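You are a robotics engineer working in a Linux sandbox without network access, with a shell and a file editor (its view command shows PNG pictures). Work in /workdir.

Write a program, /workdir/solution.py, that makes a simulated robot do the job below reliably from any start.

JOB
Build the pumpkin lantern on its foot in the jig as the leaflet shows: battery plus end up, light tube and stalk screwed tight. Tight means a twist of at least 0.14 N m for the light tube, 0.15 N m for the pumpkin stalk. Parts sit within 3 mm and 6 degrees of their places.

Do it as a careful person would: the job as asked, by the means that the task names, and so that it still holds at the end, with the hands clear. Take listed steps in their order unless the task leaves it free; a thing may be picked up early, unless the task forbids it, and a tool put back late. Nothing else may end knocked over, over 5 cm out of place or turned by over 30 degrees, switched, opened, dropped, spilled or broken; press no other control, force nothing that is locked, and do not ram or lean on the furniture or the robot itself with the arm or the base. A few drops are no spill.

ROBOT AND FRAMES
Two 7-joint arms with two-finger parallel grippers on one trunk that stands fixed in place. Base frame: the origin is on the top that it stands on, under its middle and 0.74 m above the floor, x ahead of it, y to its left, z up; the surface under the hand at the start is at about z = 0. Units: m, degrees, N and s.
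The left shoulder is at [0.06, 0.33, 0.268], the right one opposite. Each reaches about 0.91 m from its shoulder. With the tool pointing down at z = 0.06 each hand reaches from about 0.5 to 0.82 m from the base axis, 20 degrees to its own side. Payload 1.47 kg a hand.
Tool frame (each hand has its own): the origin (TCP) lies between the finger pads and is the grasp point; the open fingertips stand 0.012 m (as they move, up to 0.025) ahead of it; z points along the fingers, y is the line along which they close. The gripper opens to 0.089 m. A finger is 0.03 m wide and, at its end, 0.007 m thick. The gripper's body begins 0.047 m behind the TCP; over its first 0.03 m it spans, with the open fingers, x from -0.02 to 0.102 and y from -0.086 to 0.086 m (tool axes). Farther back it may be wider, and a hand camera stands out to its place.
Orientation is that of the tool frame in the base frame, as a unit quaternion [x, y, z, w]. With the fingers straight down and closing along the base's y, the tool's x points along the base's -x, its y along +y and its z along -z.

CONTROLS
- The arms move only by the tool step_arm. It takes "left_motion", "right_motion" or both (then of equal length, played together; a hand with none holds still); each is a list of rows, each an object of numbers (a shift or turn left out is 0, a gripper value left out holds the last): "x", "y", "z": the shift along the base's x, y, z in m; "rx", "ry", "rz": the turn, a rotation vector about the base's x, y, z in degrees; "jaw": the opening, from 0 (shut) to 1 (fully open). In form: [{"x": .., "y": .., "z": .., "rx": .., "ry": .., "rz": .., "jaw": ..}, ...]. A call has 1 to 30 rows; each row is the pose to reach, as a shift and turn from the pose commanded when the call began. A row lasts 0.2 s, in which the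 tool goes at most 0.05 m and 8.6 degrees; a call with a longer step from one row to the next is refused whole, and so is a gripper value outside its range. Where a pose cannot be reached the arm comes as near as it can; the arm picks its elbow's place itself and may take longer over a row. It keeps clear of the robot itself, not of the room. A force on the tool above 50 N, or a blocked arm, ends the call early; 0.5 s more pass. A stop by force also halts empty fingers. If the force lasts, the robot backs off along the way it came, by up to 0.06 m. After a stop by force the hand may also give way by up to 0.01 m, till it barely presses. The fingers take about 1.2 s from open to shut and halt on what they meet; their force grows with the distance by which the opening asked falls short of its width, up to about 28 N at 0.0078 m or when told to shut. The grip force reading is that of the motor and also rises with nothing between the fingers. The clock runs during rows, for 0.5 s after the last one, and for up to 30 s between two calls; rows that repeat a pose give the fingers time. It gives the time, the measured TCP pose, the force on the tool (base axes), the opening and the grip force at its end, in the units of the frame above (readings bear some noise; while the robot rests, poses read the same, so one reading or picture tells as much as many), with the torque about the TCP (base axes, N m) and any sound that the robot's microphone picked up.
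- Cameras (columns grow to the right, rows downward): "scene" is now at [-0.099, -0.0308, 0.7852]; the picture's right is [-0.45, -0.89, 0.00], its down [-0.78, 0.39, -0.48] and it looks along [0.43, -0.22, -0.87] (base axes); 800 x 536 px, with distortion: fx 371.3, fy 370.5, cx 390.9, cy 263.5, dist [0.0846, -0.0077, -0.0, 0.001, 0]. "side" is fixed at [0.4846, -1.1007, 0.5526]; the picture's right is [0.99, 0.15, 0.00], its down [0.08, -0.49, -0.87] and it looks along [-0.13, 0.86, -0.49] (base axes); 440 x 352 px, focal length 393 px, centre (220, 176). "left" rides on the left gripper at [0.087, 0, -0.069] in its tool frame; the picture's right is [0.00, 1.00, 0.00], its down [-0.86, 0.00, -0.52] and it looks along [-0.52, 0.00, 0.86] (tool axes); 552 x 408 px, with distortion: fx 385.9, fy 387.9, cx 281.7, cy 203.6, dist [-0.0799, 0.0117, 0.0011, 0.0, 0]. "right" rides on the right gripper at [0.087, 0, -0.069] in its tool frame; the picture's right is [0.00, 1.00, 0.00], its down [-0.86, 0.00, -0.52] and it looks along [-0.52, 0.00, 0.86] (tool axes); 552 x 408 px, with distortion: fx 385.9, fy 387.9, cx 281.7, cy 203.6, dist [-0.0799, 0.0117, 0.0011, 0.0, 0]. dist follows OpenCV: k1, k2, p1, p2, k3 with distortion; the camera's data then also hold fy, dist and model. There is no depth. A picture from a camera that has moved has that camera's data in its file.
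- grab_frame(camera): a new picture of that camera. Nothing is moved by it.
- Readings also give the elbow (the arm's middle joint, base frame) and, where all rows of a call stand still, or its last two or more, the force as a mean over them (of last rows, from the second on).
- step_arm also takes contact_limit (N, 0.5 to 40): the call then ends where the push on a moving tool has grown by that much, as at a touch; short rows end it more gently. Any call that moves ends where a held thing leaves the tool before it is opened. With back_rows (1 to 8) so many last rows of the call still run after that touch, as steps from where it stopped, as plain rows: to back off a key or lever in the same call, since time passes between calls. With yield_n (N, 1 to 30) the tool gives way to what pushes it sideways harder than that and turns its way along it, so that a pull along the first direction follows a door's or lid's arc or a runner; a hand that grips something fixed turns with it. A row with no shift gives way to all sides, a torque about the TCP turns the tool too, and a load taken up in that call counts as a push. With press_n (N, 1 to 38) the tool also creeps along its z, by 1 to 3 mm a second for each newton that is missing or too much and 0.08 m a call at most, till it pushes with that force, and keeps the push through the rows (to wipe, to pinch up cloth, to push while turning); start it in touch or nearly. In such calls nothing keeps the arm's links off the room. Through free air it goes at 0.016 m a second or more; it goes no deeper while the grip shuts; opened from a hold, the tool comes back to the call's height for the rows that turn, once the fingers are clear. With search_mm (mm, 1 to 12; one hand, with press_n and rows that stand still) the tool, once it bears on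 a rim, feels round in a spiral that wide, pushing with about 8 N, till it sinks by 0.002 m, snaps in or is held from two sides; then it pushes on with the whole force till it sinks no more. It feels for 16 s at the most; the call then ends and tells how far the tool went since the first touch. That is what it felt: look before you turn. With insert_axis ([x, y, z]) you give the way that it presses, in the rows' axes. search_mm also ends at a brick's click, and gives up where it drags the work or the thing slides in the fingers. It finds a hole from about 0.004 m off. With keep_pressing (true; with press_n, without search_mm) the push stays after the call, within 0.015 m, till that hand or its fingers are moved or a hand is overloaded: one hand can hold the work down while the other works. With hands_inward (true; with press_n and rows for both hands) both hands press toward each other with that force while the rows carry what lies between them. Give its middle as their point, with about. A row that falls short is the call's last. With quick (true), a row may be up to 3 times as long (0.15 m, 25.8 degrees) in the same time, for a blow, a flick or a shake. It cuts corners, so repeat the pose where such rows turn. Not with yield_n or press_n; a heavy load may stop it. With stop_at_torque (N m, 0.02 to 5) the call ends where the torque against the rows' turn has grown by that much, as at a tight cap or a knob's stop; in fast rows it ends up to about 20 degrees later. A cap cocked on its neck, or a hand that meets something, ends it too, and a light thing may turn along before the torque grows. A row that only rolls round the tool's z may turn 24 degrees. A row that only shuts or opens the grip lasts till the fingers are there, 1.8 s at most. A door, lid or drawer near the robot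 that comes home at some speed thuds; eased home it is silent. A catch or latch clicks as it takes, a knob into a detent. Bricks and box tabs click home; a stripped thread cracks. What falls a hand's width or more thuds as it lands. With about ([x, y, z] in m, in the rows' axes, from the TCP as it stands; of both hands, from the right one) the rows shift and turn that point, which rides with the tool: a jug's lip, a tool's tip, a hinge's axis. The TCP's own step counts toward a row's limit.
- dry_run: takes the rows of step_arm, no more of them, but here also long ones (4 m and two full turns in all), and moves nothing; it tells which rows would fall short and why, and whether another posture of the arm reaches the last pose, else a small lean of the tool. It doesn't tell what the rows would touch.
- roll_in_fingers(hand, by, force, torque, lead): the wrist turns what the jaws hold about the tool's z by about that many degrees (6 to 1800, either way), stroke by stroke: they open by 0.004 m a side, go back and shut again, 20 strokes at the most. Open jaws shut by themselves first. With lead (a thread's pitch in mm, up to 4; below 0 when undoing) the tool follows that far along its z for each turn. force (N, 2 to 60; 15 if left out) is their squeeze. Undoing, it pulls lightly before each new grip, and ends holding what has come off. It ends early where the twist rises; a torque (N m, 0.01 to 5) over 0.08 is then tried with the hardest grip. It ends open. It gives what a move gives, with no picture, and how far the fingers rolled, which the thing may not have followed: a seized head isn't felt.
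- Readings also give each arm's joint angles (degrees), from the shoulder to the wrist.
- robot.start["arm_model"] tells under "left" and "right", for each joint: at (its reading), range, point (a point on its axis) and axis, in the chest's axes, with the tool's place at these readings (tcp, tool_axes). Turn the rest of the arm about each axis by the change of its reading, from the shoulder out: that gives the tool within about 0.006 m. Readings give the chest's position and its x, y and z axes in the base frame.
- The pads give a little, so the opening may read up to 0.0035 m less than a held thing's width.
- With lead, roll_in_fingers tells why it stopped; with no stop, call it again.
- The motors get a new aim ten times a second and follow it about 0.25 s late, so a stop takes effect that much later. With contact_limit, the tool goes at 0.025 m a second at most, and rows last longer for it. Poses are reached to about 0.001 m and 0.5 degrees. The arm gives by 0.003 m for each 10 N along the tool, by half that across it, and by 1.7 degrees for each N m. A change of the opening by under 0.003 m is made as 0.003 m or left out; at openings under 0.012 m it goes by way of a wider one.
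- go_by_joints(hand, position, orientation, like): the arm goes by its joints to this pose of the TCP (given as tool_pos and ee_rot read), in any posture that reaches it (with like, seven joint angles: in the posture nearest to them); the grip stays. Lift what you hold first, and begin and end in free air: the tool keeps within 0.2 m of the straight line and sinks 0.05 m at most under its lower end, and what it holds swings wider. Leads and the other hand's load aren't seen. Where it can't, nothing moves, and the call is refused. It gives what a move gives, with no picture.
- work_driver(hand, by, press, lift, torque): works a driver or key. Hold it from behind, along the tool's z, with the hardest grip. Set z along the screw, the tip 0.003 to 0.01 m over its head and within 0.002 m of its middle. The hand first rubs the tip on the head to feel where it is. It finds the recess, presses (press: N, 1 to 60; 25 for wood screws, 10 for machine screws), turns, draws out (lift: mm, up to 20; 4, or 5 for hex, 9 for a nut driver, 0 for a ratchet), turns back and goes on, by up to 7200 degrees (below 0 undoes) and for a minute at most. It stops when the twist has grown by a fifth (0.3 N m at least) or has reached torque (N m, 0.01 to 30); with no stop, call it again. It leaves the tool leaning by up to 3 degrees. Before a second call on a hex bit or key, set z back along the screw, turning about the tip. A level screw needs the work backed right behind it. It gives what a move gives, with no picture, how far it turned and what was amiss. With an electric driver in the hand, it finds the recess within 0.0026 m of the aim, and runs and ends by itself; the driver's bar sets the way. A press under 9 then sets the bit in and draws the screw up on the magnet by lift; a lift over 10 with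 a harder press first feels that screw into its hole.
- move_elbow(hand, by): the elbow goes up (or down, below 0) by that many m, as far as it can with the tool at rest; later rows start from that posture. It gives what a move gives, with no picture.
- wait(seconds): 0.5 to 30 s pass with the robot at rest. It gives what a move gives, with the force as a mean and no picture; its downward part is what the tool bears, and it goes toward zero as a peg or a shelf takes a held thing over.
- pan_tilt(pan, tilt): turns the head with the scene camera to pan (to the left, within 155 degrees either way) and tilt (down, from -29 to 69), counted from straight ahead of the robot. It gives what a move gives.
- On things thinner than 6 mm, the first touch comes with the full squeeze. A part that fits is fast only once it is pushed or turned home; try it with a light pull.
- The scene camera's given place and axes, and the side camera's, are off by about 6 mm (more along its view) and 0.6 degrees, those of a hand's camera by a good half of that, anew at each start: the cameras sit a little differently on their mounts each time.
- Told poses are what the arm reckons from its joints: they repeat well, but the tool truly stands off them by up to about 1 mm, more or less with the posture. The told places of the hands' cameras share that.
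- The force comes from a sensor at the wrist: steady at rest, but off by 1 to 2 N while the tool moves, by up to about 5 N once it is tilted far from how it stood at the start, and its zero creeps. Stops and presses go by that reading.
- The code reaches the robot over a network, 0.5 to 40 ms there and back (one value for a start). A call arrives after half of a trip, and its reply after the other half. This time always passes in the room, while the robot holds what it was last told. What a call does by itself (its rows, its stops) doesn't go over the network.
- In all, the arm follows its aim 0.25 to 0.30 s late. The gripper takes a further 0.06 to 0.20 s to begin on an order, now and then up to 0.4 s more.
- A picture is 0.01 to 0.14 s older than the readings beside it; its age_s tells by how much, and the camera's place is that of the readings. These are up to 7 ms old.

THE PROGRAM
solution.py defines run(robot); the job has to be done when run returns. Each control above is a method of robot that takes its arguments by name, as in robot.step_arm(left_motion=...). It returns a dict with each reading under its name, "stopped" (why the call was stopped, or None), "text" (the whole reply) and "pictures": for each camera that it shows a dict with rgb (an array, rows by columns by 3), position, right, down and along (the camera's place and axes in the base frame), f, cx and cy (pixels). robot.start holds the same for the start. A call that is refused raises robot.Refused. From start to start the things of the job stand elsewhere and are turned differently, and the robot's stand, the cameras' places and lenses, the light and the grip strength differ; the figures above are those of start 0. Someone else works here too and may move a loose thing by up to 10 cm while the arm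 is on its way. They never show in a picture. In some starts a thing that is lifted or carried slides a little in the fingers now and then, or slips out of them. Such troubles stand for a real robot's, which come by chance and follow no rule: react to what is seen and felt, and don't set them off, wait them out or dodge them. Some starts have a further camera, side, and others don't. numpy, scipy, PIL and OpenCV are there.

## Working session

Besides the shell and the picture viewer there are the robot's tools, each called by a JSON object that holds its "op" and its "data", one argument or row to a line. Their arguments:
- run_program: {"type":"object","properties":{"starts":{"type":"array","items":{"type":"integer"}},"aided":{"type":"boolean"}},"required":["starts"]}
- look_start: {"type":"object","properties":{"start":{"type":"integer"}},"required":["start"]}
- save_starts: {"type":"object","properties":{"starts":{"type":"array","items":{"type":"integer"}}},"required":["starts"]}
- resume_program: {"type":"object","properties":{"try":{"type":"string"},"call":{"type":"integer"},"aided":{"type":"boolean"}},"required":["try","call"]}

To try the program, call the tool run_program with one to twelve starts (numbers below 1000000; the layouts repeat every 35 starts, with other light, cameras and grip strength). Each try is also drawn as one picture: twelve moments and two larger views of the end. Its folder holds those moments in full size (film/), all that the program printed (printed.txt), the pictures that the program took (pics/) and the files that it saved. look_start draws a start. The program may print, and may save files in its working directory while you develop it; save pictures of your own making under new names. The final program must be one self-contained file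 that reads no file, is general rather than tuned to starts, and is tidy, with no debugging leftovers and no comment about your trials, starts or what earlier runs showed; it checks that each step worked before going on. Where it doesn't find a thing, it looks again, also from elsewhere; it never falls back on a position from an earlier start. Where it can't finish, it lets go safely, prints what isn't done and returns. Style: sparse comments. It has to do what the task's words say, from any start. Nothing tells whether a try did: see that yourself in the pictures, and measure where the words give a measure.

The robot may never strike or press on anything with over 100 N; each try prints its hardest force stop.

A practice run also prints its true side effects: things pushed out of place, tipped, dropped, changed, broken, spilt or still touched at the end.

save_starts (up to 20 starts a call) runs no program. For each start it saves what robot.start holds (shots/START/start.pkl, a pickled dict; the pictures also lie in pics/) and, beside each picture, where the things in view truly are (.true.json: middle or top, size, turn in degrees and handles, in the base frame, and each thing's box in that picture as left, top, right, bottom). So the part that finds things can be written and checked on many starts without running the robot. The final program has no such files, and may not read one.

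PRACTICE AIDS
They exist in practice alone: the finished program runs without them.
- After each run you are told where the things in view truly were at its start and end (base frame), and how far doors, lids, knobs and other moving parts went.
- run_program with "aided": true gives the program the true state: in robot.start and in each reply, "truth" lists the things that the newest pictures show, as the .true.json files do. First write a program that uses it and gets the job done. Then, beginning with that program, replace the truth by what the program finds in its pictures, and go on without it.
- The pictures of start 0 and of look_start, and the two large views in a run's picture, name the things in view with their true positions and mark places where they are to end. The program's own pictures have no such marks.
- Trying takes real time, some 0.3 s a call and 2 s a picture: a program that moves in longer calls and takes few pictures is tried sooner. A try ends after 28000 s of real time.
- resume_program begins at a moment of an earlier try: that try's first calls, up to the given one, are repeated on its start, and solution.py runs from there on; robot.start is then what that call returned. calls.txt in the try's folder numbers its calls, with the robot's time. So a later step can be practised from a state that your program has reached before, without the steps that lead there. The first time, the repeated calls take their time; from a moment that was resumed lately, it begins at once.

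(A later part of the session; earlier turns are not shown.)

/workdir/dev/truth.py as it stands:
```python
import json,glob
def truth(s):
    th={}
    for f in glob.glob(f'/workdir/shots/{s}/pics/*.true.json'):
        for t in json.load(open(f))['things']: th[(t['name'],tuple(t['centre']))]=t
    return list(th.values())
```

```bash
cd /workdir/dev; cat i_job.py dbg_tail.py off.py world.py
```

```text
from h_hands import *
#<<<


# ---------------------------------------------------------------- the lantern

ORDER = (BATTERY, TUBE, LOBE, CROWN, LEAF, STALK)
# The height of each part's origin over the foot's underside where it meets a rim, and where it sits.
MEETS = {BATTERY: 0.032, TUBE: 0.032, LOBE: 0.074, CROWN: 0.152, LEAF: 0.152, STALK: 0.152}
SITS = {BATTERY: 0.004, TUBE: 0.0185, LOBE: 0.06, CROWN: 0.107, LEAF: 0.1313, STALK: 0.1393}
# Pitch and length of each thread in mm, and the twist to tighten it with in N m.
THREADS = {TUBE: (2.0, 6.0, 0.21), STALK: (1.25, 7.1, 0.22)}
# The last twist. The tube's is the firmer, so that the stalk does not turn it on.
FIRM = {TUBE: 0.26, STALK: 0.22}
# The stalk takes the leaf along by about so many degrees.
LEAF_DRAG = 2.5


class Job(Hands):
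    """Puts the parts on the foot in the leaflet's order."""

    unsure = None

    def placed(self, kind):
        return [t for t in self.things if t.kind is kind and t.placed]

    def due(self):
        return [kind for kind in ORDER if len(self.placed(kind)) < kind.count]

    def places(self, hand):
        """The poses in which the part in this hand may sit."""
        thing = self.held[hand]
        foot = self.foot[hand] @ flat(0, 0, 0, SITS[thing.kind])
        if thing.kind is not LOBE:
            return [foot @ flat(0, 0, a) for a in ([LEAF_DRAG] if thing.kind is LEAF else range(0, 360, 30))]
        slots = [foot @ flat(0, 0, a) @ frame(SLOT_RADIUS * EX, turn(EX, 180 * (thing.pose[2, 2] > 0))) for a in range(0, 360, 60)]
        return [T for T in slots if all(gap(T, t.pose)[0] > 0.015 for t in self.placed(LOBE))]

    def hover(self, hand):
        """Carries the part to free air over a place for it, and gives that place."""
        thing = self.held[hand]
        self.make_room(hand, self.foot[hand][:3, 3])
        near = self.space(hand, self.width(hand) + 0.006, None, ("foot", "wood"), margin=-0.001, floor=0.01)
        places = self.places(hand)
        for _, i, q in self.ranked(hand, np.array(places) @ inv(thing.pose), near)[:30]:
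            out = self.way_out(hand, places[i] @ inv(thing.pose), q, near, self.space(hand), [EZ])
            if out and self.travel(hand, *out):
                return places[i]
        raise Trouble(f"the {thing.kind.name} cannot be brought to its place")

    def bring(self, hand):
        """Lowers the part to just over its place, and gives that place."""
        thing = self.held[hand]
        kind, place, assumed = thing.kind, self.hover(hand), thing.pose
        self.examine(hand)
        if not serves(thing):
            raise Trouble(f"the {kind.name} has slid in the {hand} hand")
        if gap(assumed, thing.pose)[0] > 0.006:
            place = self.hover(hand)
        held = self.tool(hand) @ thing.pose
        if kind not in (LOBE, LEAF):
            place = place @ flat(0, 0, bearing(place[:3, :3].T @ held[:3, 0]))
        goal = place @ inv(thing.pose)
        self.line(hand, shifted(goal, (held[2, 3] - place[2, 3]) * EZ))
        if self.line(hand, shifted(goal, (MEETS[kind] - SITS[kind] + 0.006) * EZ), 0.005, contact_limit=5)["stopped"]:
            self.say(hand, "early", place)  # DBG
            raise Trouble(f"the {kind.name} met something above its place")
        return place

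    def insert(self, hand, place):
        """Lowers the part till it sits or meets its thread, and feels for the way where it bears on a rim."""
        kind = self.held[hand].kind
        goal = shifted(place @ inv(self.held[hand].pose), THREADS.get(kind, (0, 0))[1] / 1000 * EZ)
        rim = MEETS[kind] - SITS[kind]
        for k in range(9 if kind is LOBE else 4):
            if k > 1 and kind is LOBE and self.tool(hand)[2, 3] - goal[2, 3] > rim / 2:
                aside = 0.001 * np.sqrt(k - 1) * heading(137.5 * k)
                self.line(hand, shifted(goal, aside + (rim + 0.002) * EZ), 0.003)
            elif k % 2 and kind is not LOBE:
                self.call("step_arm", **{hand + "_motion": [{"z": 0}] * 5}, press_n=8, search_mm=3 + k, insert_axis=[0, 0, -1])
                self.say(hand, "felt", place)  # DBG
            deep = frame([*self.tool(hand)[:2, 3], goal[2, 3] - 0.008], goal[:3, :3])
            reply = self.line(hand, deep, 0.004, contact_limit=10 if kind is LOBE and k < 2 else 7)
            self.say(hand, "down", place)  # DBG
            short = self.tool(hand)[2, 3] - goal[2, 3]
            if not reply["stopped"] and self.force(hand)[2] < 3:
                raise Trouble(f"the {kind.name} met nothing at its place")
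            if short < 0.003 or kind is TUBE and k == 1 and short < rim:
                return
        raise Trouble(f"the {kind.name} does not go into its place")

    def say(self, hand, what, place=None):  # DBG
        base = self.foot[hand] if place is None else place  # DBG
        p = (inv(base) @ self.tool(hand) @ (self.held[hand].pose if self.held[hand] else np.eye(4)))[:3, 3]  # DBG
        extra = [l[:110] for l in self.state["text"].split("\n") if not l.startswith(("left", "right", "chest", "head", "t:", "stopped", "truth"))]  # DBG
        log(what, hand, p * 1000, "F", self.force(hand), "M", np.array(self.state[hand + "_moment"]), self.width(hand), bool(self.state["stopped"]), extra)  # DBG

    def roll(self, hand, kind, degrees, firmness=1.0):
        """Turns a threaded part by up to so many degrees, below 0 to undo it; gives why it stopped before."""
        pitch, _, torque = THREADS[kind]
        sense, left = int(np.sign(degrees)), abs(degrees)
        while left > 30:
            reply = self.call("roll_in_fingers", hand=hand, by=sense * min(1800, left), force=20,
                              torque=firmness * torque, lead=sense * pitch)
            self.say(hand, "roll")  # DBG
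            if reply["stopped"]:
                return reply["stopped"]
            left -= max(abs(reply["fingers rolled"]), 180)
        return ""

    def tighten(self, hand, thing):
        """Gives a part its last degrees slowly, since a fast stop springs back; gives the highest twist."""
        def spin(degrees, rows):
            self.call("step_arm", **{hand + "_motion": [{"rz": degrees * min(k / max(rows - 2, 1), 1)} for k in range(1, rows + 1)]})
            return self.state[hand + "_moment"][2]

        self.jaw(hand, thing.grasp.width + 0.014)
        wrist = np.degrees(self.joints(hand)[6]) * self.arms[hand].spin[6] @ self.arms[hand].rest[:3, 2]
        zero, most = spin(np.clip(wrist - 100, 0, 70), 11), 0.0
        self.jaw(hand, 0)
        for _ in range(35):
            most = max(most, spin(-1.5, 3) - zero)
            log("tighten", self.state[hand + "_moment"][2] - zero, round(np.degrees(self.joints(hand)[6])))  # DBG
            if most > FIRM[thing.kind]:
                break
        self.jaw(hand, thing.grasp.width + 0.012)
        return most

    def feel_top(self, hand, top):
        """By how much the shut fingertips find the top of the lantern higher than this point."""
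        R = self.tool(hand)[:3, :3]
        goal = frame(top + finger_reach(0) * EZ, axes(-EZ, R[:, 0]))
        self.line(hand, shifted(self.tool(hand), (goal[2, 3] + 0.016 - self.tool(hand)[2, 3]) * EZ), 0.015)
        self.jaw(hand, 0)
        self.line(hand, shifted(goal, -0.005 * EZ), 0.004, contact_limit=3)
        return self.tool(hand)[2, 3] - goal[2, 3]

    def screw(self, hand, place):
        """Screws the part tight and feels that it is down; else takes it off again."""
        thing = self.held[hand]
        kind, here = thing.kind, self.tool(hand)
        pitch, length, _ = THREADS[kind]
        degrees = 360 * int(length / pitch + 3)
        start = here @ thing.pose
        coaxial = frame([*start[:2, 3], start[2, 3] + thing.grasp.pose[2, 3]], axes(-EZ, here[:3, 0]))
        self.held[hand] = None
        if gap(here, coaxial)[0] > 0.002 or gap(here, coaxial)[1] > 2:
            log("recentre", gap(here, coaxial))  # DBG
            self.jaw(hand, thing.grasp.width + 0.008)
            self.line(hand, coaxial, 0.002)
        thing.pose, thing.placed = place, True
        self.things.append(thing)
        self.unsure = f"the {kind.name} is caught on its thread"
        tight = "rose to the torque" in self.roll(hand, kind, degrees)
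        tight = tight and self.tighten(hand, thing) > THREADS[kind][2] - 0.04
        grip = self.tool(hand)
        proud = self.feel_top(hand, apply(place, kind.shape.vertices[:, 2].max() * EZ))
        log("proud", proud * 1000, tight)  # DBG
        self.line(hand, shifted(self.tool(hand), 0.01 * EZ))
        if tight and abs(proud) < 0.0025:
            self.unsure = None
            return
        if proud > -0.004:
            self.jaw(hand, thing.grasp.width + 0.012)
            self.line(hand, grip, 0.005, contact_limit=6)
            if "come off" not in self.roll(hand, kind, -degrees - 720, 2.0):
                raise Trouble(self.unsure)
            thing.pose, thing.placed, self.held[hand] = inv(coaxial) @ start, False, thing
        self.things.remove(thing)
        self.unsure = None
        raise Trouble(f"the {kind.name} did not screw down")

    def review(self, hand):
        """Looks at the lantern, and strikes off the parts that do not show in their places."""
        parts = [t for t in self.things if t.placed]
        top = apply(self.foot[hand], 0.6 * max(SITS[t.kind] for t in parts) * EZ)
        tree = {t: cKDTree(np.vstack([apply(u.pose, u.kind.points) for u in parts if u is not t] + [self.solids["foot"]])) for t in parts}
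        out, doubtful = bearing(top - self.arms[hand].shoulder), [t for t in parts if t.kind not in THREADS]
        for azimuth in (0, 120, 240):
            pic = self.view(hand, top, [(d, out + azimuth + a, s, abs(a) / 60 + abs(s - 20) / 20 + 5 * d)
                                        for d in (0.26, 0.32) for a in range(-180, 180, 30) for s in (12, 20, 30)])
            if pic is None:
                break
            shares = {t: self.showing(pic, t, tree[t]) for t in doubtful}
            log("yaws", [(t["name"][-5:], t["yaw"]) for t in self.truth or [] if t["name"][-4:] in ("leaf", "foot", "tube")], round(bearing(self.foot[hand][:3, 0]), 1))  # DBG
            log("review", [(t.kind.name, round(float(s), 2)) for t, s in shares.items()])  # DBG
            doubtful = [t for t in doubtful if shares[t] < 0.6]
            if not doubtful:
                return
        if pic:
            self.things = [t for t in self.things if t not in doubtful]
            raise Trouble("not in its place: " + ", ".join(t.kind.name for t in doubtful))

    @staticmethod
    def showing(pic, thing, others):
        """The share of a part's visible surface that has its colour; 1 if it is covered."""
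        kind = thing.kind
        points, normals = apply(thing.pose, kind.points), kind.normals @ thing.pose[:3, :3].T
        toward, px = unit(pic.pose[:3, 3] - points), pic.project(points)
        sight = points + np.arange(0.002, 0.12, 0.003)[:, None, None] * toward
        clear = (((normals * toward).sum(1) > 0.25) & (others.query(sight, distance_upper_bound=0.005)[0].min(0) > 0.0035)
                 & pic.inside(px) & (sample(pic.hidden, px) == 0))
        right = np.concatenate([sample(soft(pic, name), px)[which & clear] for name, which in kind.colours(kind.points)])
        return right.mean() if len(right) > 8 else 1.0

    def add(self, kind):
        hand = self.fetch(kind)
        place = self.bring(hand)
        self.insert(hand, place)
        if kind in THREADS:
            self.screw(hand, place)
        else:
            thing = self.let_go(hand, 0.006)
            thing.pose, thing.placed = place, True
        self.withdraw(hand, self.placed(kind), back=False)
        if kind is TUBE:
            self.remeasure_foot()
        elif kind not in self.due():
            self.review(hand)

    def recover(self):
        """Brings both hands back into free air."""
        for hand in sorted(HANDS, key=lambda h: self.held[h] is not None):
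            if not self.held[hand] and self.width(hand) > 0.002 and self.state[hand + "_gripper_force"] > 5:
                self.jaw(hand, self.width(hand) + 0.012)
            if self.held[hand]:
                self.held[hand].misses += 1
            self.withdraw(hand, back=not self.held[hand])

    def prepare(self):
        self.settle()
        self.survey(lambda: all(sum(t.quality > k.least + 0.15 for t in self.loose(k)) >= k.count for k in KINDS), 1)
        self.floor = 0.075

    def build(self):
        failures = 0 if any(self.attempt(self.prepare) for _ in range(3)) else np.inf
        while self.due() and not self.unsure and failures < 9:
            left = sum(not t.placed for t in self.things)  # DBG
            log("=== add", self.due()[0].name, left)  # DBG
            self.snapshot(None, None, True)  # DBG
            if self.attempt(self.add, self.due()[0]):
                failures = 0
            else:
                failures += 1
                self.attempt(self.recover)
        for hand in HANDS:
            if self.held[hand]:
                self.attempt(self.put_down, hand)
            self.attempt(self.make_room, OTHER[hand], self.foot.get(hand, frame(0.35 * EX))[:3, 3])
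        undone = [self.unsure] * bool(self.unsure) + [f"the {kind.name} is not on" for kind in self.due()]
        print("Not done: " + "; ".join(undone) if undone else "The lantern is built.")


def run(robot):
    Job(robot).build()
import pickle, traceback, time, copy
OBJ = {('k', k.name): k for k in KINDS}; OBJ.update({('g', k.name, i): g for k in KINDS for i, g in enumerate(GRASPS[k])}); IDS = {id(v): k for k, v in OBJ.items()}
def plain(o):
    if id(o) in IDS: return ('OBJ', IDS[id(o)])
    if isinstance(o, (Thing, Picture)): return (type(o).__name__, id(o), {k: plain(v) for k, v in o.__dict__.items() if k != 'cache'})
    if isinstance(o, dict): return {k: plain(v) for k, v in o.items()}
    if isinstance(o, list): return [plain(v) for v in o]
    if isinstance(o, tuple): return ('tuple', [plain(v) for v in o])
    return o
def snapshot(job, step, why, quiet=False):
    if not quiet: log('TROUBLE', step.__name__, why, '|', ' < '.join(f'{f.name}:{f.lineno}' for f in traceback.extract_tb(why.__traceback__)[:0:-1]) if why else '')
    d = {k: v for k, v in job.__dict__.items() if k not in ('robot', 'cells', 'arms', 'state')}
    d['state'] = {k: v for k, v in job.state.items() if k != 'pictures'}
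    d['LOG'] = [] if quiet else list(LOG)[-6:]
    pickle.dump(plain(d), open(f'step_{NOW[0]:04.0f}.pkl' if quiet else f'snap_{NOW[0]:04.0f}.pkl' if why else 'end.pkl', 'wb'))
Job.snapshot = snapshot
def run(robot):
    t0 = time.time(); job = Job(robot); job.build()
    log('cpu', time.process_time(), 'wall', t0 % 1e4, time.time() - t0, 'MB', resource.getrusage(0).ru_maxrss // 1024); snapshot(job, run, None)

def versus(job, seen):
    V = seen.kind.shape.vertices; c = apply(seen.pose, (V.min(0) + V.max(0)) / 2)
    ts = [t for t in getattr(job, 'truth', None) or [] if seen.kind.name in t['name']]
    if not ts: return ''
    t = min(ts, key=lambda t: np.linalg.norm(c - t['centre']))
    return f"| err {(c - t['centre']) * 1000} tilt {angle(seen.pose[:3, 2], EZ):.0f}/{t['tilt']}"
Job.versus = versus

PRESS = ['']
def trace(job, name, arguments, reply):
    press = ''.join(l for l in reply['text'].split('\n') if 'hardest press' in l)
    if name != 'wait':
        print(f"{NOW[0]:.1f}", name, arguments.get('hand', ''), *[np.degrees(job.joints(h)).round().astype(int).tolist() for h in HANDS], np.round(arguments.get('like', [])).astype(int).tolist(), file=open('moves.txt', 'a'))
    if press != PRESS[0]: PRESS[0] = press; log('PRESS', name, press)
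Job.trace = trace
def rich(o, seen):
    if isinstance(o, tuple):
        if o[0] == 'OBJ': return OBJ.get(o[1])
        if o[0] == 'tuple': return tuple(rich(v, seen) for v in o[1])
        if o[1] not in seen:
            c = {'Thing': Thing, 'Picture': Picture}[o[0]]; x = seen[o[1]] = c.__new__(c); x.__dict__.update(rich(o[2], seen))
            if c is Picture: x.cache = {}
        return seen[o[1]]
    if isinstance(o, dict): return {k: rich(v, seen) for k, v in o.items()}
    if isinstance(o, list): return [rich(v, seen) for v in o]
    return o
def resumed(robot, snap):
    d = rich(pickle.load(open('/workdir/runs/' + snap, 'rb')), {}); d.pop('LOG'); st = d.pop('state'); st.update(robot.start)
    st['pictures'] = {h: robot.grab_frame(camera=h)['pictures'][h] for h in HANDS}
    class W:
        start = st
        def __getattr__(s, k): return getattr(robot, k)
    job = Job(W()); job.__dict__.update(d); return job
import sys; sys.path.insert(0,'/workdir/dev')
import os; os.chdir('/tmp')
import pickle,glob,re
from i_job import *
import a_geom
from mont import mont
OBJ={('k',k.name):k for k in KINDS}; OBJ.update({('g',k.name,i):g for k in KINDS for i,g in enumerate(GRASPS[k])})
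def rich(o,seen):
    if isinstance(o,tuple):
        if o[0]=='OBJ': return OBJ.get(o[1])
        if o[0]=='tuple': return tuple(rich(v,seen) for v in o[1])
        if o[1] not in seen:
            c={'Thing':Thing,'Picture':Picture}[o[0]]; x=seen[o[1]]=c.__new__(c); x.__dict__.update(rich(o[2],seen))
            if c is Picture: x.cache={}
        return seen[o[1]]
    if isinstance(o,dict): return {k:rich(v,seen) for k,v in o.items()}
    if isinstance(o,list): return [rich(v,seen) for v in o]
    return o
class R: Refused=KeyError
def offline(run,snap=None):
    fs=sorted(glob.glob(f'/workdir/runs/{run}/snap_*.pkl'))
    f=f'/workdir/runs/{run}/end.pkl' if snap=='end' else fs[0] if snap is None else min(fs,key=lambda f:abs(int(f[-8:-4])-snap))
    d=rich(pickle.load(open(f,'rb')),{})
    r=R(); r.start=dict(d['state']); r.start['pictures']=pickle.load(open('/workdir/shots/0/start.pkl','rb'))['pictures']
    Job.versus=lambda s,t:''; Job.snapshot=lambda *a:None
    j=Job(r); j.__dict__.update(d); return j
def draw(kind,pic,T,size=330):
    pts,n=kind.outline(pic,T); px=pic.project(apply(T,pts)) if len(pts) else pic.size[None]/2
    w=int(min(np.ptp(px,axis=0).max()/2+22,260)); c=(px.min(0)/2+px.max(0)/2).astype(int)-w; s=size/(2*w)
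    im=(255*(pic.rgb/255.)**0.7).astype(np.uint8); cv2.drawContours(im,cv2.findContours(pic.hidden,cv2.RETR_LIST,cv2.CHAIN_APPROX_NONE)[0],-1,(160,0,160))
    im=cv2.warpAffine(im,np.array([[s,0,(0.5-c[0])*s-.5],[0,s,(0.5-c[1])*s-.5]]),(size,size),flags=cv2.INTER_CUBIC)
    for q in (px-c+.5)*s-.5: cv2.circle(im,tuple(np.round(q).astype(int)),0,(0,255,255))
    return im
def fits(j,n=4):
    ims=[];lab=[]
    for tag,t,kind,pics,T,*_ in j.LOG[-n:]:
        for p in pics: ims.append(draw(kind,p,T)); lab.append(f'{tag} {t:.0f} {p.hand}')
    mont(ims,4,labels=lab)
if __name__=='__main__':
    j=offline(sys.argv[1],int(sys.argv[2]) if len(sys.argv)>2 else None); fits(j,int(sys.argv[3]) if len(sys.argv)>3 else 4)
    for t in j.things: print(t.kind.name,t.centre(),f'q{t.quality:.2f} s{t.shown:.2f}',t.placed,t.misses)
import sys; sys.path.insert(0,'/workdir/dev')
from off import *
from truth import truth
import time
NAME={'battery':BATTERY,'pumpkin lobe':LOBE,'light tube':TUBE,'pumpkin crown':CROWN,'pumpkin leaf':LEAF,'pumpkin stalk':STALK}
if not os.path.exists('/workdir/dev/wood.npy'):
    j=offline('020_start5',788); W=apply(inv(j.foot['left']),j.solids['wood']); np.save('/workdir/dev/wood.npy',W[np.linalg.norm(W,axis=1)<0.36])
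WOOD=np.load('/workdir/dev/wood.npy')
def mid(t):
    V=t.kind.shape.vertices; return apply(t.pose,(V.min(0)+V.max(0))/2)
class Sim(Job):
    """Planning only: moves are made by setting the state."""
    def put(self,hand,q):
        T=self.arms[hand].tool(q)[0]; self.state[hand+'_joint angles']=np.degrees(q); self.state[hand+'_tool_pos']=T[:3,3]; self.state[hand+'_ee_rot']=Rotation.from_matrix(T[:3,:3]).as_quat()
    def follow(self,hand,path,goal): self.put(hand,path[-1]); return True
    def snapshot(self,*a): pass
def world(s):
    r=R(); r.start=pickle.load(open(f'/workdir/shots/{s}/start.pkl','rb')); j=Sim(r)
    for t in truth(s):
        c,yaw,tilt=np.array(t['centre']),t['yaw'],t['tilt']
        if 'leaflet' in t['name']: j.set_leaflet((c[0],c[1],yaw))
        elif 'foot' in t['name']:
            foot=flat(c[0],c[1],yaw); j.foot={h:foot for h in HANDS}; j.solids['wood']=apply(foot,WOOD)
            j.solids["foot"] = apply(foot, np.vstack([lathe([(20, r) for r in range(5, 66, 6)], 60).reshape(-1, 3), lathe([(10, 63), (32, 11)], 60).reshape(-1, 3)]))
        else:
            k=NAME[t['name']]
            Rm=turn(EZ,yaw)@turn(EY,min(tilt,180-tilt)) if k is LOBE else turn(EZ,yaw-90)@turn(EY,90) if tilt==90 else turn(EZ,yaw)
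            u=Thing(k,frame(R=Rm),0.9); u.pose=shifted(u.pose,c-mid(u)); u.shown=1; j.things.append(u)
    j.floor=0.075; j.set_leaflet((*j.leaflet[:2,3],bearing(j.leaflet[:3,0])))
    for h in HANDS: j.make_room(h,foot[:3,3])
    return j
def seat(j,t):
    foot=j.foot['left']@flat(0,0,0,SITS[t.kind])
    t.pose=foot if t.kind is not LOBE else foot@flat(0,0,60*len(j.placed(LOBE)))@frame(SLOT_RADIUS*EX); t.placed=True
def top(j,c,span=0.25,size=450,extra=()):
    im=np.full((size,size,3),255,np.uint8)
    def dots(P,col):
        for p in P: cv2.circle(im,(int(size/2-(p[1]-c[1])/span*size/2),int(size/2-(p[0]-c[0])/span*size/2)),0,col)
    for n,P in j.solids.items(): dots(P[P[:,2]<0.3],(150,150,150))
    for h in HANDS: cv2.circle(im,(int(size/2-(j.arms[h].shoulder[1]-c[1])/span*size/2),int(size/2-(j.arms[h].shoulder[0]-c[0])/span*size/2)),int(0.066/span*size/2),(0,0,0))
    for t in j.things: dots(apply(t.pose,t.kind.points),{LOBE:(255,120,0),TUBE:(0,0,255)}.get(t.kind,(0,160,0)))
    for P in extra: dots(P,(255,0,255))
    return im
import inspect as _i, textwrap as _t, b_arm as _b
_src=_t.dedent(_i.getsource(Space.slack)).replace('return np.min(slack, axis=0)','return np.array(slack).T').replace('def slack','def why')
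exec(_src,_b.__dict__); Space.why=_b.why
```

```bash
cd /workdir/dev; cat d_see.py e_parts.py
```

```text
from c_fit import *
#<<<


# ---------------------------------------------------------------- colours

def pixel_grid(pic, step):
    return np.stack(np.meshgrid(*[np.arange(step // 2, n, step) for n in pic.size]), -1).reshape(-1, 2)


def table_tone(pic):
    """The colour of the bare top in this picture, or None if too little of it shows."""
    grid = pixel_grid(pic, 8)
    c = cv2.blur(pic.rgb, (5, 5))[grid[:, 1], grid[:, 0]] + 1.0
    x, y, _ = pic.on_plane(grid, 0).T
    grey = ((x > 0) & (x < 0.8) & (abs(y) < 0.6) & (c.min(1) > 0.72 * c.max(1)) & (c[:, 1] > 50) & (c.max(1) < 215)
            & (pic.hidden[grid[:, 1], grid[:, 0]] == 0))
    return np.median(c[grey] / c[grey, 1:2], 0) * np.median(c[grey, 1]) if grey.sum() > 150 else None


def closed(mask, size):
    return cv2.morphologyEx(mask.astype(np.uint8), cv2.MORPH_CLOSE, cv2.getStructuringElement(cv2.MORPH_ELLIPSE, (size, size)))


def colour(pic, name):
    """The mask of one colour class, after balancing white on the top."""
    if "hsv" not in pic.cache:
        smooth = (cv2.GaussianBlur(pic.rgb.astype(np.float32), (0, 0), 0.8) + 1) / pic.tone.astype(np.float32)
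        pic.cache["hsv"] = cv2.split(cv2.cvtColor(smooth, cv2.COLOR_RGB2HSV))
    if name not in pic.cache:
        h, s, v = pic.cache["hsv"]
        rules = {
            "orange": lambda: (h > 6) & (h < 29) & ((s > 0.64) & (v > 0.5) | (s > 0.45) & (v > 1.25)),
            "brown": lambda: (h > 12) & (h < 30.5) & (s > np.where(v < 0.45, 0.19, 0.3)) & (s < 0.68) & (v < 1.15),
            "wood": lambda: (h > 30.5) & (h < 44) & (s > 0.27) & (s < 0.62) & (v > 0.75),
            "lime": lambda: (h > 68) & (h < 99) & (s > 0.38),
            "green": lambda: (h > 99) & (h < 140) & (s > 0.22),
            "cream": lambda: (s < 0.25) & (v > 1.36) | (v > 0.48) & (s > 0.065) & (s < 0.33) & (h > 22) & (h < 65),
            "blue": lambda: closed((h > 205) & (h < 255) & (s > 0.2) & (v > 0.22), 9),
            "gold": lambda: closed((h > 26) & (h < 52) & (s > 0.3), 7),
            "black": lambda: (s < 0.3) & (v < 0.68)}
        pic.cache[name] = rules[name]().astype(np.float32)
    return pic.cache[name]


def light(pic):
    """The picture in linear light, where a blurred edge stays in its place."""
    if "light" not in pic.cache:
        pic.cache["light"] = (((pic.rgb + 1.0) / pic.tone) ** 2.2).astype(np.float32)
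    return pic.cache["light"]


def hull_mask(pic, points):
    local = apply(inv(pic.pose), points)
    ahead = local[:, 2] > 0.35 * np.linalg.norm(local, axis=1)
    mask = np.zeros(pic.size[::-1], np.uint8)
    if ahead.sum() > 2:
        cv2.fillConvexPoly(mask, cv2.convexHull(np.round(pic.lens(local[ahead])).astype(np.int32)), 1)
    return mask


def grown(mask, size):
    return cv2.dilate(mask, np.ones((size, size), np.uint8))


def block(pic, points, mask=None):
    """Enters the hull of these points, or a mask of them, in the picture's depth."""
    where = grown(hull_mask(pic, points) if mask is None else mask, 7) > 0
    pic.depth[where] = np.minimum(pic.depth[where], np.linalg.norm(points - pic.pose[:3, 3], axis=1).min())


def block_boxes(pic, T, boxes):
    eye = apply(inv(T), pic.pose[:3, 3])
    for lo, hi in boxes:
        y, x = np.nonzero(hull_mask(pic, apply(T, box_points(lo, hi, 0.015)))[::2, ::2])
        if len(x):
            rays = pic.rays(np.column_stack([2 * x, 2 * y])) @ T[:3, :3] + 1e-9
            depth = np.full(pic.depth.shape, FAR, np.float32)
            depth[2 * y, 2 * x] = np.minimum((lo - eye) / rays, (hi - eye) / rays).max(1)
            pic.depth = np.minimum(pic.depth, cv2.erode(depth, np.ones((5, 5), np.uint8)))


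# ---------------------------------------------------------------- leaflet and foot

BOARD = np.array([[-0.21, -0.096, 0.002], [0.21, -0.096, 0.002], [0.21, 0.056, 0.264], [-0.21, 0.056, 0.264]])
FOOT_TOP, FOOT_FLAT, SLOT_RADIUS = 0.018, 0.046, 0.031
# Edges of a fully open finger as its own camera sees them, in the tool frame.
FINGER_EDGES = np.array([[[10, 44.5, 11.8], [-10, 44.5, 11.8]], [[-15.05, 44.5, 6], [-15.05, 44.5, -8]],
                         [[15.3, 51.66, 8.5], [15.3, 51.66, -2]], [[15.3, 46.8, 10.9], [15.3, 50, 10.9]]]) / 1000
MOUNT_PLAY = np.repeat([0.004, 0.006], 3)


def flat(x, y, yaw, z=0.0):
    return frame((x, y, z), turn(EZ, yaw))


def along_edges(corners, n):
    """Points along a closed polygon, and the direction of the edge at each."""
    step = np.roll(corners, -1, 0) - corners
    share = (np.arange(n)[:, None, None] + 0.5) / n
    return (corners + share * step).reshape(-1, 3), np.tile(unit(step), (n, 1))


def leaflet_points():
    share = np.linspace(0, 1, 24)[:, None, None]
    front = np.linspace(BOARD[0], BOARD[1], 32) + share * (BOARD[3] - BOARD[0])
    back = np.linspace(BOARD[3], BOARD[2], 16) + share[::2] * [0, 0.04, -0.264]
    return np.vstack([front.reshape(-1, 3), back.reshape(-1, 3), box_points([-0.21, -0.096, 0], [0.21, 0.096, 0], 0.02)])


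def find_leaflet(pic, near=None):
    """The pose of the leaflet, whose rim is brighter than what lies round it, and that contrast."""
    bright = np.log(cv2.GaussianBlur((pic.rgb / pic.tone).min(2).astype(np.float32), (0, 0), 1.2) + 0.05)
    bright[pic.hidden > 0] = np.nan
    bright = cv2.copyMakeBorder(bright[1:-1, 1:-1], 1, 1, 1, 1, cv2.BORDER_CONSTANT, value=np.nan)
    rim, along = along_edges(BOARD, 12)
    inward = np.cross(unit(np.cross(BOARD[1] - BOARD[0], BOARD[3] - BOARD[0])), along)
    best, span = (np.array([0.55, 0, -90.0]), [0.36, 0.52, 66]) if near is None else (near, [0.12, 0.12, 18])
    for step, spin in ((0.02, 6), (0.006, 2), (0.002, 0.5)):
        xy = np.stack(np.meshgrid(*[c + np.arange(-s, s + 1e-6, step) for c, s in zip(best[:2], span)], [0]), -1)
        xy, found = xy.reshape(-1, 1, 3), []
        for yaw in best[2] + np.arange(-span[2], span[2] + 1e-6, spin):
            a, b = (sample(bright, pic.project(xy + (rim + s * (0.7 * step + 0.003) * inward) @ turn(EZ, yaw).T))
                    for s in (1, -1))
            score = np.nansum(np.clip(a - np.maximum(b, 0.05), -0.1, 0.25), 1) / len(rim)
            found.append((score.max(), *xy[score.argmax(), 0, :2], yaw))
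        contrast, *best = max(found)
        span = [1.5 * step, 1.5 * step, 1.5 * spin]
    return np.array(best), contrast


def top_view(pic, image, centre, reach, step, z):
    ticks = np.arange(-reach, reach + step / 2, step)
    points = np.stack(np.meshgrid(centre[0] + ticks, centre[1] + ticks, [z]), -1)[:, :, 0]
    px = pic.project(points)
    return sample(image * (pic.hidden == 0), px) * pic.inside(px), points


def find_foot(pic, centre, reach):
    """A first pose of the foot, a dark disc within six wooden blocks, and how well it matches."""
    step = 0.002
    dark, points = top_view(pic, colour(pic, "black"), centre, reach + 0.07, step, 0.016)
    wood = top_view(pic, colour(pic, "wood"), centre, reach + 0.07, step, 0.016)[0]
    x, y = np.meshgrid(*[np.arange(-35, 36) * step] * 2)
    disc = (np.hypot(x, y) < 0.044).astype(np.float32)
    dark = cv2.filter2D(dark, -1, disc / disc.sum())
    found = []
    for yaw in np.arange(0, 60, 3.0):
        a = np.radians(wrap(np.degrees(np.arctan2(y, x)) - yaw, 60))
        blocks = ((abs(np.hypot(x, y) * np.cos(a) - 0.054) < 0.007) & (abs(np.hypot(x, y) * np.sin(a)) < 0.015))
        score = dark * cv2.filter2D(wood, -1, (blocks / blocks.sum()).astype(np.float32))
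        found.append((score.max(), *points.reshape(-1, 3)[score.argmax(), :2], yaw))
    score, *best = max(found)
    return flat(*best), score


def foot_edges(pic, T):
    """Points on the foot's rim and slots, with normals that point from light to dark."""
    corners = np.array([heading(30 + 60 * k) for k in range(6)]) * FOOT_FLAT / np.cos(np.pi / 6) + FOOT_TOP * EZ
    points, along = along_edges(corners, 14)
    inward = np.cross(EZ, along)
    sheer = (inward * unit(apply(inv(T), pic.pose[:3, 3]) - points)).sum(1) > -0.01
    parts = [(points[sheer], along[sheer])]
    slot = np.array([[1, -1, 0], [1, 1, 0], [-1, 1, 0], [-1, -1, 0]]) * [0.0043, 0.0063, 0] + [SLOT_RADIUS, 0, FOOT_TOP]
    parts += [along_edges(slot @ turn(EZ, 60 * k).T, 3) for k in range(6)]
    points, along = (np.vstack(p) for p in zip(*parts))
    px, normal = edge_normals(pic, T, points, along)
    normal *= np.sign(((pic.project(apply(T, points + 1e-3 * np.cross(EZ, along))) - px) * normal).sum(1))[:, None]
    keep = pic.inside(px, 6) & (sample(pic.hidden, px) == 0)
    return points[keep], px[keep], normal[keep]


def fit_fingers(pics):
    """A first correction of the camera's mount, and the fingers' outline as (points, normals, pixels)."""
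    pic, image = pics[0], np.max([light(p)[..., 1] for p in pics], 0)
    a, b = np.vstack([FINGER_EDGES, FINGER_EDGES * [1, -1, 1]]).transpose(1, 0, 2)
    points, along = np.linspace(a, b, 40).reshape(-1, 3), np.tile(b - a, (40, 1))
    px, normal = edge_normals(pic, pic.tool, points, along)
    middle = np.sign(points[:, 1:2]) * [0, 0.047, 0] + [0.003, 0, -0.003]
    normal *= np.sign(((pic.project(apply(pic.tool, middle)) - px) * normal).sum(1))[:, None]
    local, ticks = apply(inv(pic.told) @ pic.tool, points), np.arange(-0.012, 0.012, 0.0007)
    bright, found = np.log(cv2.GaussianBlur(image, (0, 0), 1) + 0.03), []
    for z in np.arange(-0.018, 0.019, 0.002):
        shifts = np.stack(np.meshgrid(ticks, ticks, [z]), -1).reshape(-1, 1, 3)
        px = pic.lens(local[::3] - shifts)
        score = np.clip(sample(bright, px - 2 * normal[::3]) - sample(bright, px + 2 * normal[::3]), -0.3, 0.8).mean(1)
        found.append((score.max(), *shifts[score.argmax(), 0]))
    d = np.r_[max(found)[1:], 0, 0, 0]
    for reach in (4, 2, 1.5):
        px = pic.lens(apply(inv(twist(d)), local))
        at = px + find_edges(image ** 0.7, px, normal, reach)[0][:, None] * normal
        d = d + solve(lambda x: ((pic.lens(apply(inv(twist(d + x)), local)) - at) * normal).sum(1), MOUNT_PLAY, d, reach / 3)[0]
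    return twist(d), (points, normal, at)


def fit_foot(pics, T, calibrate=False):
    """Refines the foot's pose and, if asked, finds the correction of the camera's mount. Also gives the share that fits."""
    mount, fingers = fit_fingers(pics) if calibrate else (inv(pics[0].told) @ pics[0].pose, None)
    sigma = np.r_[0.02, 0.02, 2e-4, 1e-3, 1e-3, 0.1, MOUNT_PLAY * (1 if calibrate else 1e-5)]
    for reach in (12, 10, 8) * calibrate + (6, 4, 2.5, 1.5, 1.5):
        seen = []
        for pic in pics:
            pic.pose = pic.told @ mount
            points, px, normal = foot_edges(pic, T)
            if len(points):
                offset, strength = find_edges(light(pic)[..., 1] ** 0.7, px, normal, reach)
                seen.append((pic, *[v[strength > 0.012] for v in (points, normal, px + offset[:, None] * normal)]))
        count = sum(len(s[1]) for s in seen)
        if count < 20:
            return T, mount, 0.0

        def residuals(x):
            marks = [(T @ twist(x[:6]), *s) for s in seen] + ([(pics[0].tool, pics[0], *fingers)] if calibrate else [])
            return np.concatenate([((pic.lens(apply(inv(pic.pose @ twist(x[6:])) @ pose, points)) - at) * normal).sum(1)
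                                   for pose, pic, points, normal, at in marks])

        lean = rotvec(turn(EZ, -bearing(T[:3, 0])) @ T[:3, :3])
        drift = np.r_[mount[:3, 3], rotvec(mount[:3, :3])] * calibrate
        x, left = solve(residuals, sigma, np.r_[0, 0, T[2, 3], lean[:2], 0, drift], max(0.35, reach / 3))
        T, mount = T @ twist(x[:6]), mount @ twist(x[6:])
    if calibrate: log("fingers", np.median(abs(left[count:])), np.mean(abs(left[count:]) < 0.8))  # DBG
    return T, mount, np.mean(abs(left[:count]) < 0.8)
from d_see import *
#<<<


# ---------------------------------------------------------------- the parts

def lathe(profile, n=24, flutes=0.0):
    a = np.linspace(0, 2 * np.pi, n, endpoint=False)
    ring = np.column_stack([np.cos(a), np.sin(a), 0 * a]) * (1 + flutes * np.cos(7 * a))[:, None]
    return np.array([r * ring + z * EZ for z, r in profile]) / 1000


def lobe_lofts():
    """The origin lies midway between the tabs, z runs along them and x points to the belly."""
    table = np.array([[0, 25.6, 8.2, 9.4, 30.0], [0.35, 23.2, 8.5, 8.8, 28.0], [0.62, 18.5, 7.6, 8.7, 23.9],
                      [0.84, 11.6, 7.6, 6.5, 18.8], [1, 1.1, 4.7, 6.4, 11.6]])
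    table = np.vstack([table[:0:-1] * [-1, 1, 1, 1, 1], table])
    u = np.linspace(-1, 1, 19)
    u = (u + np.sin(u * np.pi / 2)) / 2
    middle, outer, inner, half = CubicSpline(table[:, 0], table[:, 1:])(u).T[..., None]
    a = np.linspace(0, 2 * np.pi, 20, endpoint=False)
    x = middle + np.where(np.cos(a) > 0, outer, inner) * np.cos(a)
    body = np.stack([x, half * np.sin(a), 42.6 * u[:, None] + 0 * x], -1)
    tab = np.array([[[i * (4.0 - cut), j * (6.0 - cut), z] for i, j in ((1, -1), (1, 1), (-1, 1), (-1, -1))]
                    for z, cut in ((42.6, 0), (53.8, 0), (56, 1.5))])
    return [body / 1000, tab / 1000, tab[::-1] * [1, 1, -1] / 1000]


def leaf_lofts():
    side = np.array([[10, 3.1], [12.5, 8], [16.2, 12.3], [22.5, 15.8], [28.7, 16.2], [35, 13.8], [43.3, 8.1], [51.7, 0.2]])
    rim = np.vstack([side * [1, -1], side[::-1]])
    return [lathe([(0, 11), (8, 11)]), np.array([np.column_stack([rim, np.full(len(rim), z)]) for z in (0, 2)]) / 1000]


class Kind:
    """Shape and colours of a part. Paint lists (up to this z, colour); downs are its ways of resting."""

    def __init__(self, name, lofts, paint, mark, tint, downs, symmetry, count=1, least=0.45):
        self.name, self.shape, self.paint, self.symmetry, self.count = name, Shape(lofts), paint, symmetry, count
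        self.mark, self.tint, self.least = mark, np.array(tint, np.float32), least
        self.points, self.normals = self.shape.surface(0.004)
        self.hull = self.points[spread(self.points, 0.013)]
        self.centre = self.points.mean(0)
        self.radius = np.linalg.norm(self.points - self.centre, axis=1).max()
        self.probes = spread(self.points, self.radius / 7)
        self.rests = []
        for down in downs:
            R = axes(-np.array(down, float), EY).T
            self.rests.append(frame(-(R @ self.centre) * [1, 1, 0] - (self.shape.vertices @ R[2]).min() * EZ, R))

    def outline(self, pic, T):
        """The outer contour and the near side of the line between two colours."""
        points, normal = self.shape.outline(pic, T)
        if len(self.paint) > 1:
            z = next(top for top, name in self.paint if name)
            out = np.array([heading(a) for a in range(0, 360, 10)])
            out = out[out @ unit(apply(inv(T), pic.pose[:3, 3]) - z * EZ) > 0.25]
            ring = out * self.shape.vertices[0, 0] + z * EZ
            if len(ring):
                px, across = edge_normals(pic, T, ring, np.cross(EZ, out))
                across *= np.sign(((pic.project(apply(T, ring + 1e-3 * EZ)) - px) * across).sum(1))[:, None]
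                points, normal = np.vstack([points, ring[pic.inside(px, 4)]]), np.vstack([normal, across[pic.inside(px, 4)]])
        return points, normal

    def colours(self, points):
        """For each colour, which of these points have it."""
        band = np.searchsorted([top for top, _ in self.paint], points[:, 2])
        return [(name, band == k) for k, (_, name) in enumerate(self.paint) if name]


BATTERY = Kind("battery", [lathe([(0, 7), (33.5, 7), (48.8, 7), (48.9, 2.7), (50.5, 2.7)])],
               [(0.0005, None), (0.0335, "blue"), (0.0475, "gold"), (1, None)], ("blue", 0.002), (0.7, 0, -0.7), [-EZ, EX, EZ], 0, least=0.35)
TUBE = Kind("light tube", [lathe([(0, 16.5), (16, 16.5), (16.1, 16), (97.5, 16), (99.5, 14), (99.6, 3.9), (133, 3.9)])],
            [(0.016, "black"), (0.1, "cream"), (1, None)], ("cream", 0.008), (0, 0, 0), [EX, -EZ], 0)
LOBE = Kind("lobe", lobe_lofts(), [(1, "orange")], ("orange", 0.008), (1, -1.3, 0), [(1, 0, 0.19), (-0.6, 0.8, 0), -EX], 360, 6)
CROWN = Kind("crown", [lathe([(0, 43.6), (8, 43.6), (14.4, 38.6), (14.5, 13), (24.4, 13)], 40)],
             [(1, "green")], ("green", 0.012), (-0.6, 1.2, -0.6), [-EZ, (0.36, 0, 1)], 0)
LEAF = Kind("leaf", leaf_lofts(), [(1, "lime")], ("lime", 0.005), (0, 1, -1.3), [-EZ, EZ], 360)
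STALK = Kind("stalk", [lathe([(0, 13.5), (3, 13.5), (8, 12.2), (16, 11.25), (24, 11), (32, 11.4)], 28, 0.065)],
             [(1, "brown")], ("brown", 0.006), (1, 0, -1), [-EZ, (1, 0, 0.07), EZ], 360 / 7, least=0.6)
KINDS = (LOBE, CROWN, LEAF, TUBE, STALK, BATTERY)


class Thing:
    """A part at a pose, which is in the tool frame while a hand holds it."""

    def __init__(self, kind, pose, quality=0.0):
        self.kind, self.pose, self.quality = kind, pose, quality
        self.shown, self.placed, self.grasp, self.misses = 0.0, False, None, 0

    def centre(self):
        return apply(self.pose, self.kind.centre)


def soft(pic, name):
    if ("soft", name) not in pic.cache:
        pic.cache["soft", name] = cv2.GaussianBlur(colour(pic, name), (0, 0), 1.0)
    return pic.cache["soft", name]


def contrast(pic, kind):
    """The picture with one more channel in which this kind stands out."""
    if kind not in pic.cache:
        f = light(pic)
        pic.cache[kind] = np.dstack([f ** 0.6, 3 * (f @ kind.tint) / (f.sum(2) + 0.25)])
    return pic.cache[kind]


def cover_depth(pic, kind):
    """The picture's depth together with the racks and the lobes, behind which a smaller part may lie."""
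    if ("cover", kind) not in pic.cache:
        depth = pic.depth.copy()
        for name, height in [("orange", 0.04)] * (kind is not LOBE) + [("wood", 0.02)] * (kind not in (LOBE, BATTERY)):
            y, x = np.nonzero(cv2.morphologyEx(colour(pic, name), cv2.MORPH_OPEN, np.ones((7, 7), np.uint8)))
            if len(x):
                far = np.linalg.norm(pic.on_plane(np.column_stack([x, y]), height) - pic.pose[:3, 3], axis=1)
                depth[y, x] = np.minimum(depth[y, x], far)
        pic.cache["cover", kind] = depth
    return pic.cache["cover", kind]


def agreement(kind, pics, poses):
    """For many poses: the share of the near side that is in view, and the share of that in the right colour."""
    poses = np.asarray(poses)
    points, normals = kind.points[kind.probes], kind.normals[kind.probes]
    right, seen, near = np.zeros((3, len(poses)))
    for pic in pics:
        T = (inv(pic.pose) @ poses).transpose(0, 2, 1)
        local = points @ T[:, :3, :3] + T[:, 3:, :3]
        px = pic.lens(local)
        facing = np.clip(-3 * ((normals @ T[:, :3, :3]) * unit(local)).sum(2), 0, 1)
        clear = pic.inside(px) & (sample(cover_depth(pic, kind), px) > np.linalg.norm(local, axis=2)) & (local[..., 2] > 0.02)
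        for name, which in kind.colours(points):
            weight = facing[:, which] / np.sqrt(which.sum())
            right += (weight * clear[:, which] * sample(soft(pic, name), px[:, which])).sum(1)
            seen += (weight * clear[:, which]).sum(1)
            near += weight.sum(1)
    return seen / (near + 1e-6), right / (seen + 1e-6)


def likeness(kind, pics, poses):
    seen, right = agreement(kind, pics, poses)
    return seen * right + 0.6 * (1 - seen)


def moved(T, about, d):
    """The pose after a small motion d that is given in the frame about."""
    return about @ twist(d) @ inv(about) @ T


def shaken(kind, pics, T, about, sigma, rng, rounds=4):
    """The pose near T whose colours agree best, by a narrowing random search."""
    mean, sigma = np.zeros(6), np.asarray(sigma, float)
    width = sigma
    for _ in range(rounds):
        d = mean + rng.normal(size=(250, 6)) * width
        steps = np.tile(np.eye(4), (len(d), 1, 1))
        steps[:, :3, :3], steps[:, :3, 3] = Rotation.from_rotvec(d[:, 3:]).as_matrix(), d[:, :3]
        score = likeness(kind, pics, about @ steps @ inv(about) @ T) - 0.003 * ((d / sigma) ** 2).sum(1)
        best = d[np.argsort(-score)[:20]]
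        mean, width = best.mean(0), best.std(0) + 0.05 * sigma
    return moved(T, about, mean)


def fit(kind, pics, T, about, sigma, reaches=(8, 5, 3, 2, 1.5)):
    """Lays the outline on the pictures' edges; sigma is the freedom in the frame about. Gives a Thing.

    The pose is that of the first picture's hand; the other hand may see it a little shifted."""
    total, start, sigma = np.zeros(9), T, np.r_[sigma, [0.001] * 3]

    def poses(d):
        pose = moved(start, about, d[:6])
        return {pic: pose if pic.hand == pics[0].hand else shifted(pose, d[6:]) for pic in pics}

    for reach in reaches:
        seen, count = [], 0
        for pic, T in poses(total).items():
            points, normal = kind.outline(pic, T)
            if not len(points):
                continue
            px = pic.project(apply(T, points))
            clear = sample(cover_depth(pic, kind), px + normal) > np.linalg.norm(apply(T, points) - pic.pose[:3, 3], axis=1) + 0.002
            offset, strength = find_edges(contrast(pic, kind), px, normal, reach)
            good = strength > 0.04
            for name, which in kind.colours(points):
                if len(kind.paint) == 1:
                    rough, fall = find_edges(soft(pic, name), px[which], normal[which], reach + 1.5)
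                    good[which] &= fall > 0.15
                    offset[which] = rough if reach > 3 else offset[which]
            count += clear.sum()
            seen.append((pic, *[v[good & clear] for v in (points, normal, px + offset[:, None] * normal)]))
        if sum(len(s[1]) for s in seen) < 8:
            return Thing(kind, start)

        def residuals(x):
            pose = poses(total + x)
            return np.concatenate([((pic.project(apply(pose[pic], points)) - at) * normal).sum(1) for pic, points, normal, at in seen])

        x, left = solve(residuals, sigma, total, max(0.4, reach / 3))
        total = total + x
    T = moved(start, about, total[:6])
    shown, right = agreement(kind, pics, [T])
    thing = Thing(kind, T, np.exp(-(left / 1.2) ** 2).sum() / count * min(1, right[0] / 0.8))
    thing.shown = shown[0]
    return thing


def freedom(kind, T, views):
    """How far a resting part may differ from the pose T, in the base's axes."""
    spin = 0.3 if kind.symmetry or abs(T[2, 2]) < 0.9 else 1e-4
    lean = (0.12 if views > 1 else 0.03) if kind is LOBE else 0.01 if abs(T[2, 2]) < 0.9 else 0.002
    return np.array([0.01, 0.01, 0.008 if views > 1 else 0.002, lean, lean, spin])


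def refit(kind, pics, T, **options):
    return fit(kind, pics, T, frame(apply(T, kind.centre)), freedom(kind, T, len(pics)), **options)


def locate(kind, pics, pixel, rng):
    """The resting pose that best explains the patch at this pixel of the first picture."""
    ticks = np.linspace(-0.45, 0.45, 5) * kind.radius
    shifts = np.stack(np.meshgrid(ticks, ticks, [0]), -1).reshape(-1, 3)
    guesses = []
    for order, rest in enumerate(kind.rests):
        period = kind.symmetry if abs(rest[2, 2]) > 0.99 else 360
        for lift in (0, 0.018) if len(pics) > 1 or kind is LOBE else (0,):
            spot = pics[0].on_plane([pixel], apply(rest, kind.centre)[2] + lift)[0]
            poses = np.array([[flat(*spot[:2], yaw, lift) @ rest] * len(shifts) for yaw in np.arange(0, period + 0.1, 15)])
            poses[..., :3, 3] += shifts
            poses = poses.reshape(-1, 4, 4)
            odds = (0.04 * order + 3 * lift) * (3 if len(pics) == 1 else 1)
            score = likeness(kind, pics, poses) - odds / 3
            best = poses[score.argmax()]
            guesses.append((score.max(), odds, best))
            long = 0 if kind is LEAF else 2
            opposed = poses[:, :3, long] @ best[:3, long] < -0.7
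            if opposed.any():
                guesses.append((score[opposed].max(), odds, poses[opposed][score[opposed].argmax()]))
    guesses.sort(key=lambda g: -g[0])
    found = [(-1, Thing(kind, guesses[0][2]))]
    for score, odds, T in guesses[:6]:
        if score > max(0.5, guesses[0][0] - 0.15) and found[-1][0] < 0.88:
            about, sigma = frame(apply(T, kind.centre)), freedom(kind, T, len(pics))
            T = shaken(kind, pics, T, about, np.minimum(sigma, [kind.radius / 8] * 3 + [0.12] * 3), rng, 3)
            thing = refit(kind, pics, T)
            found.append((thing.quality - odds, thing))
    return max(found, key=lambda f: f[0])[1]
```

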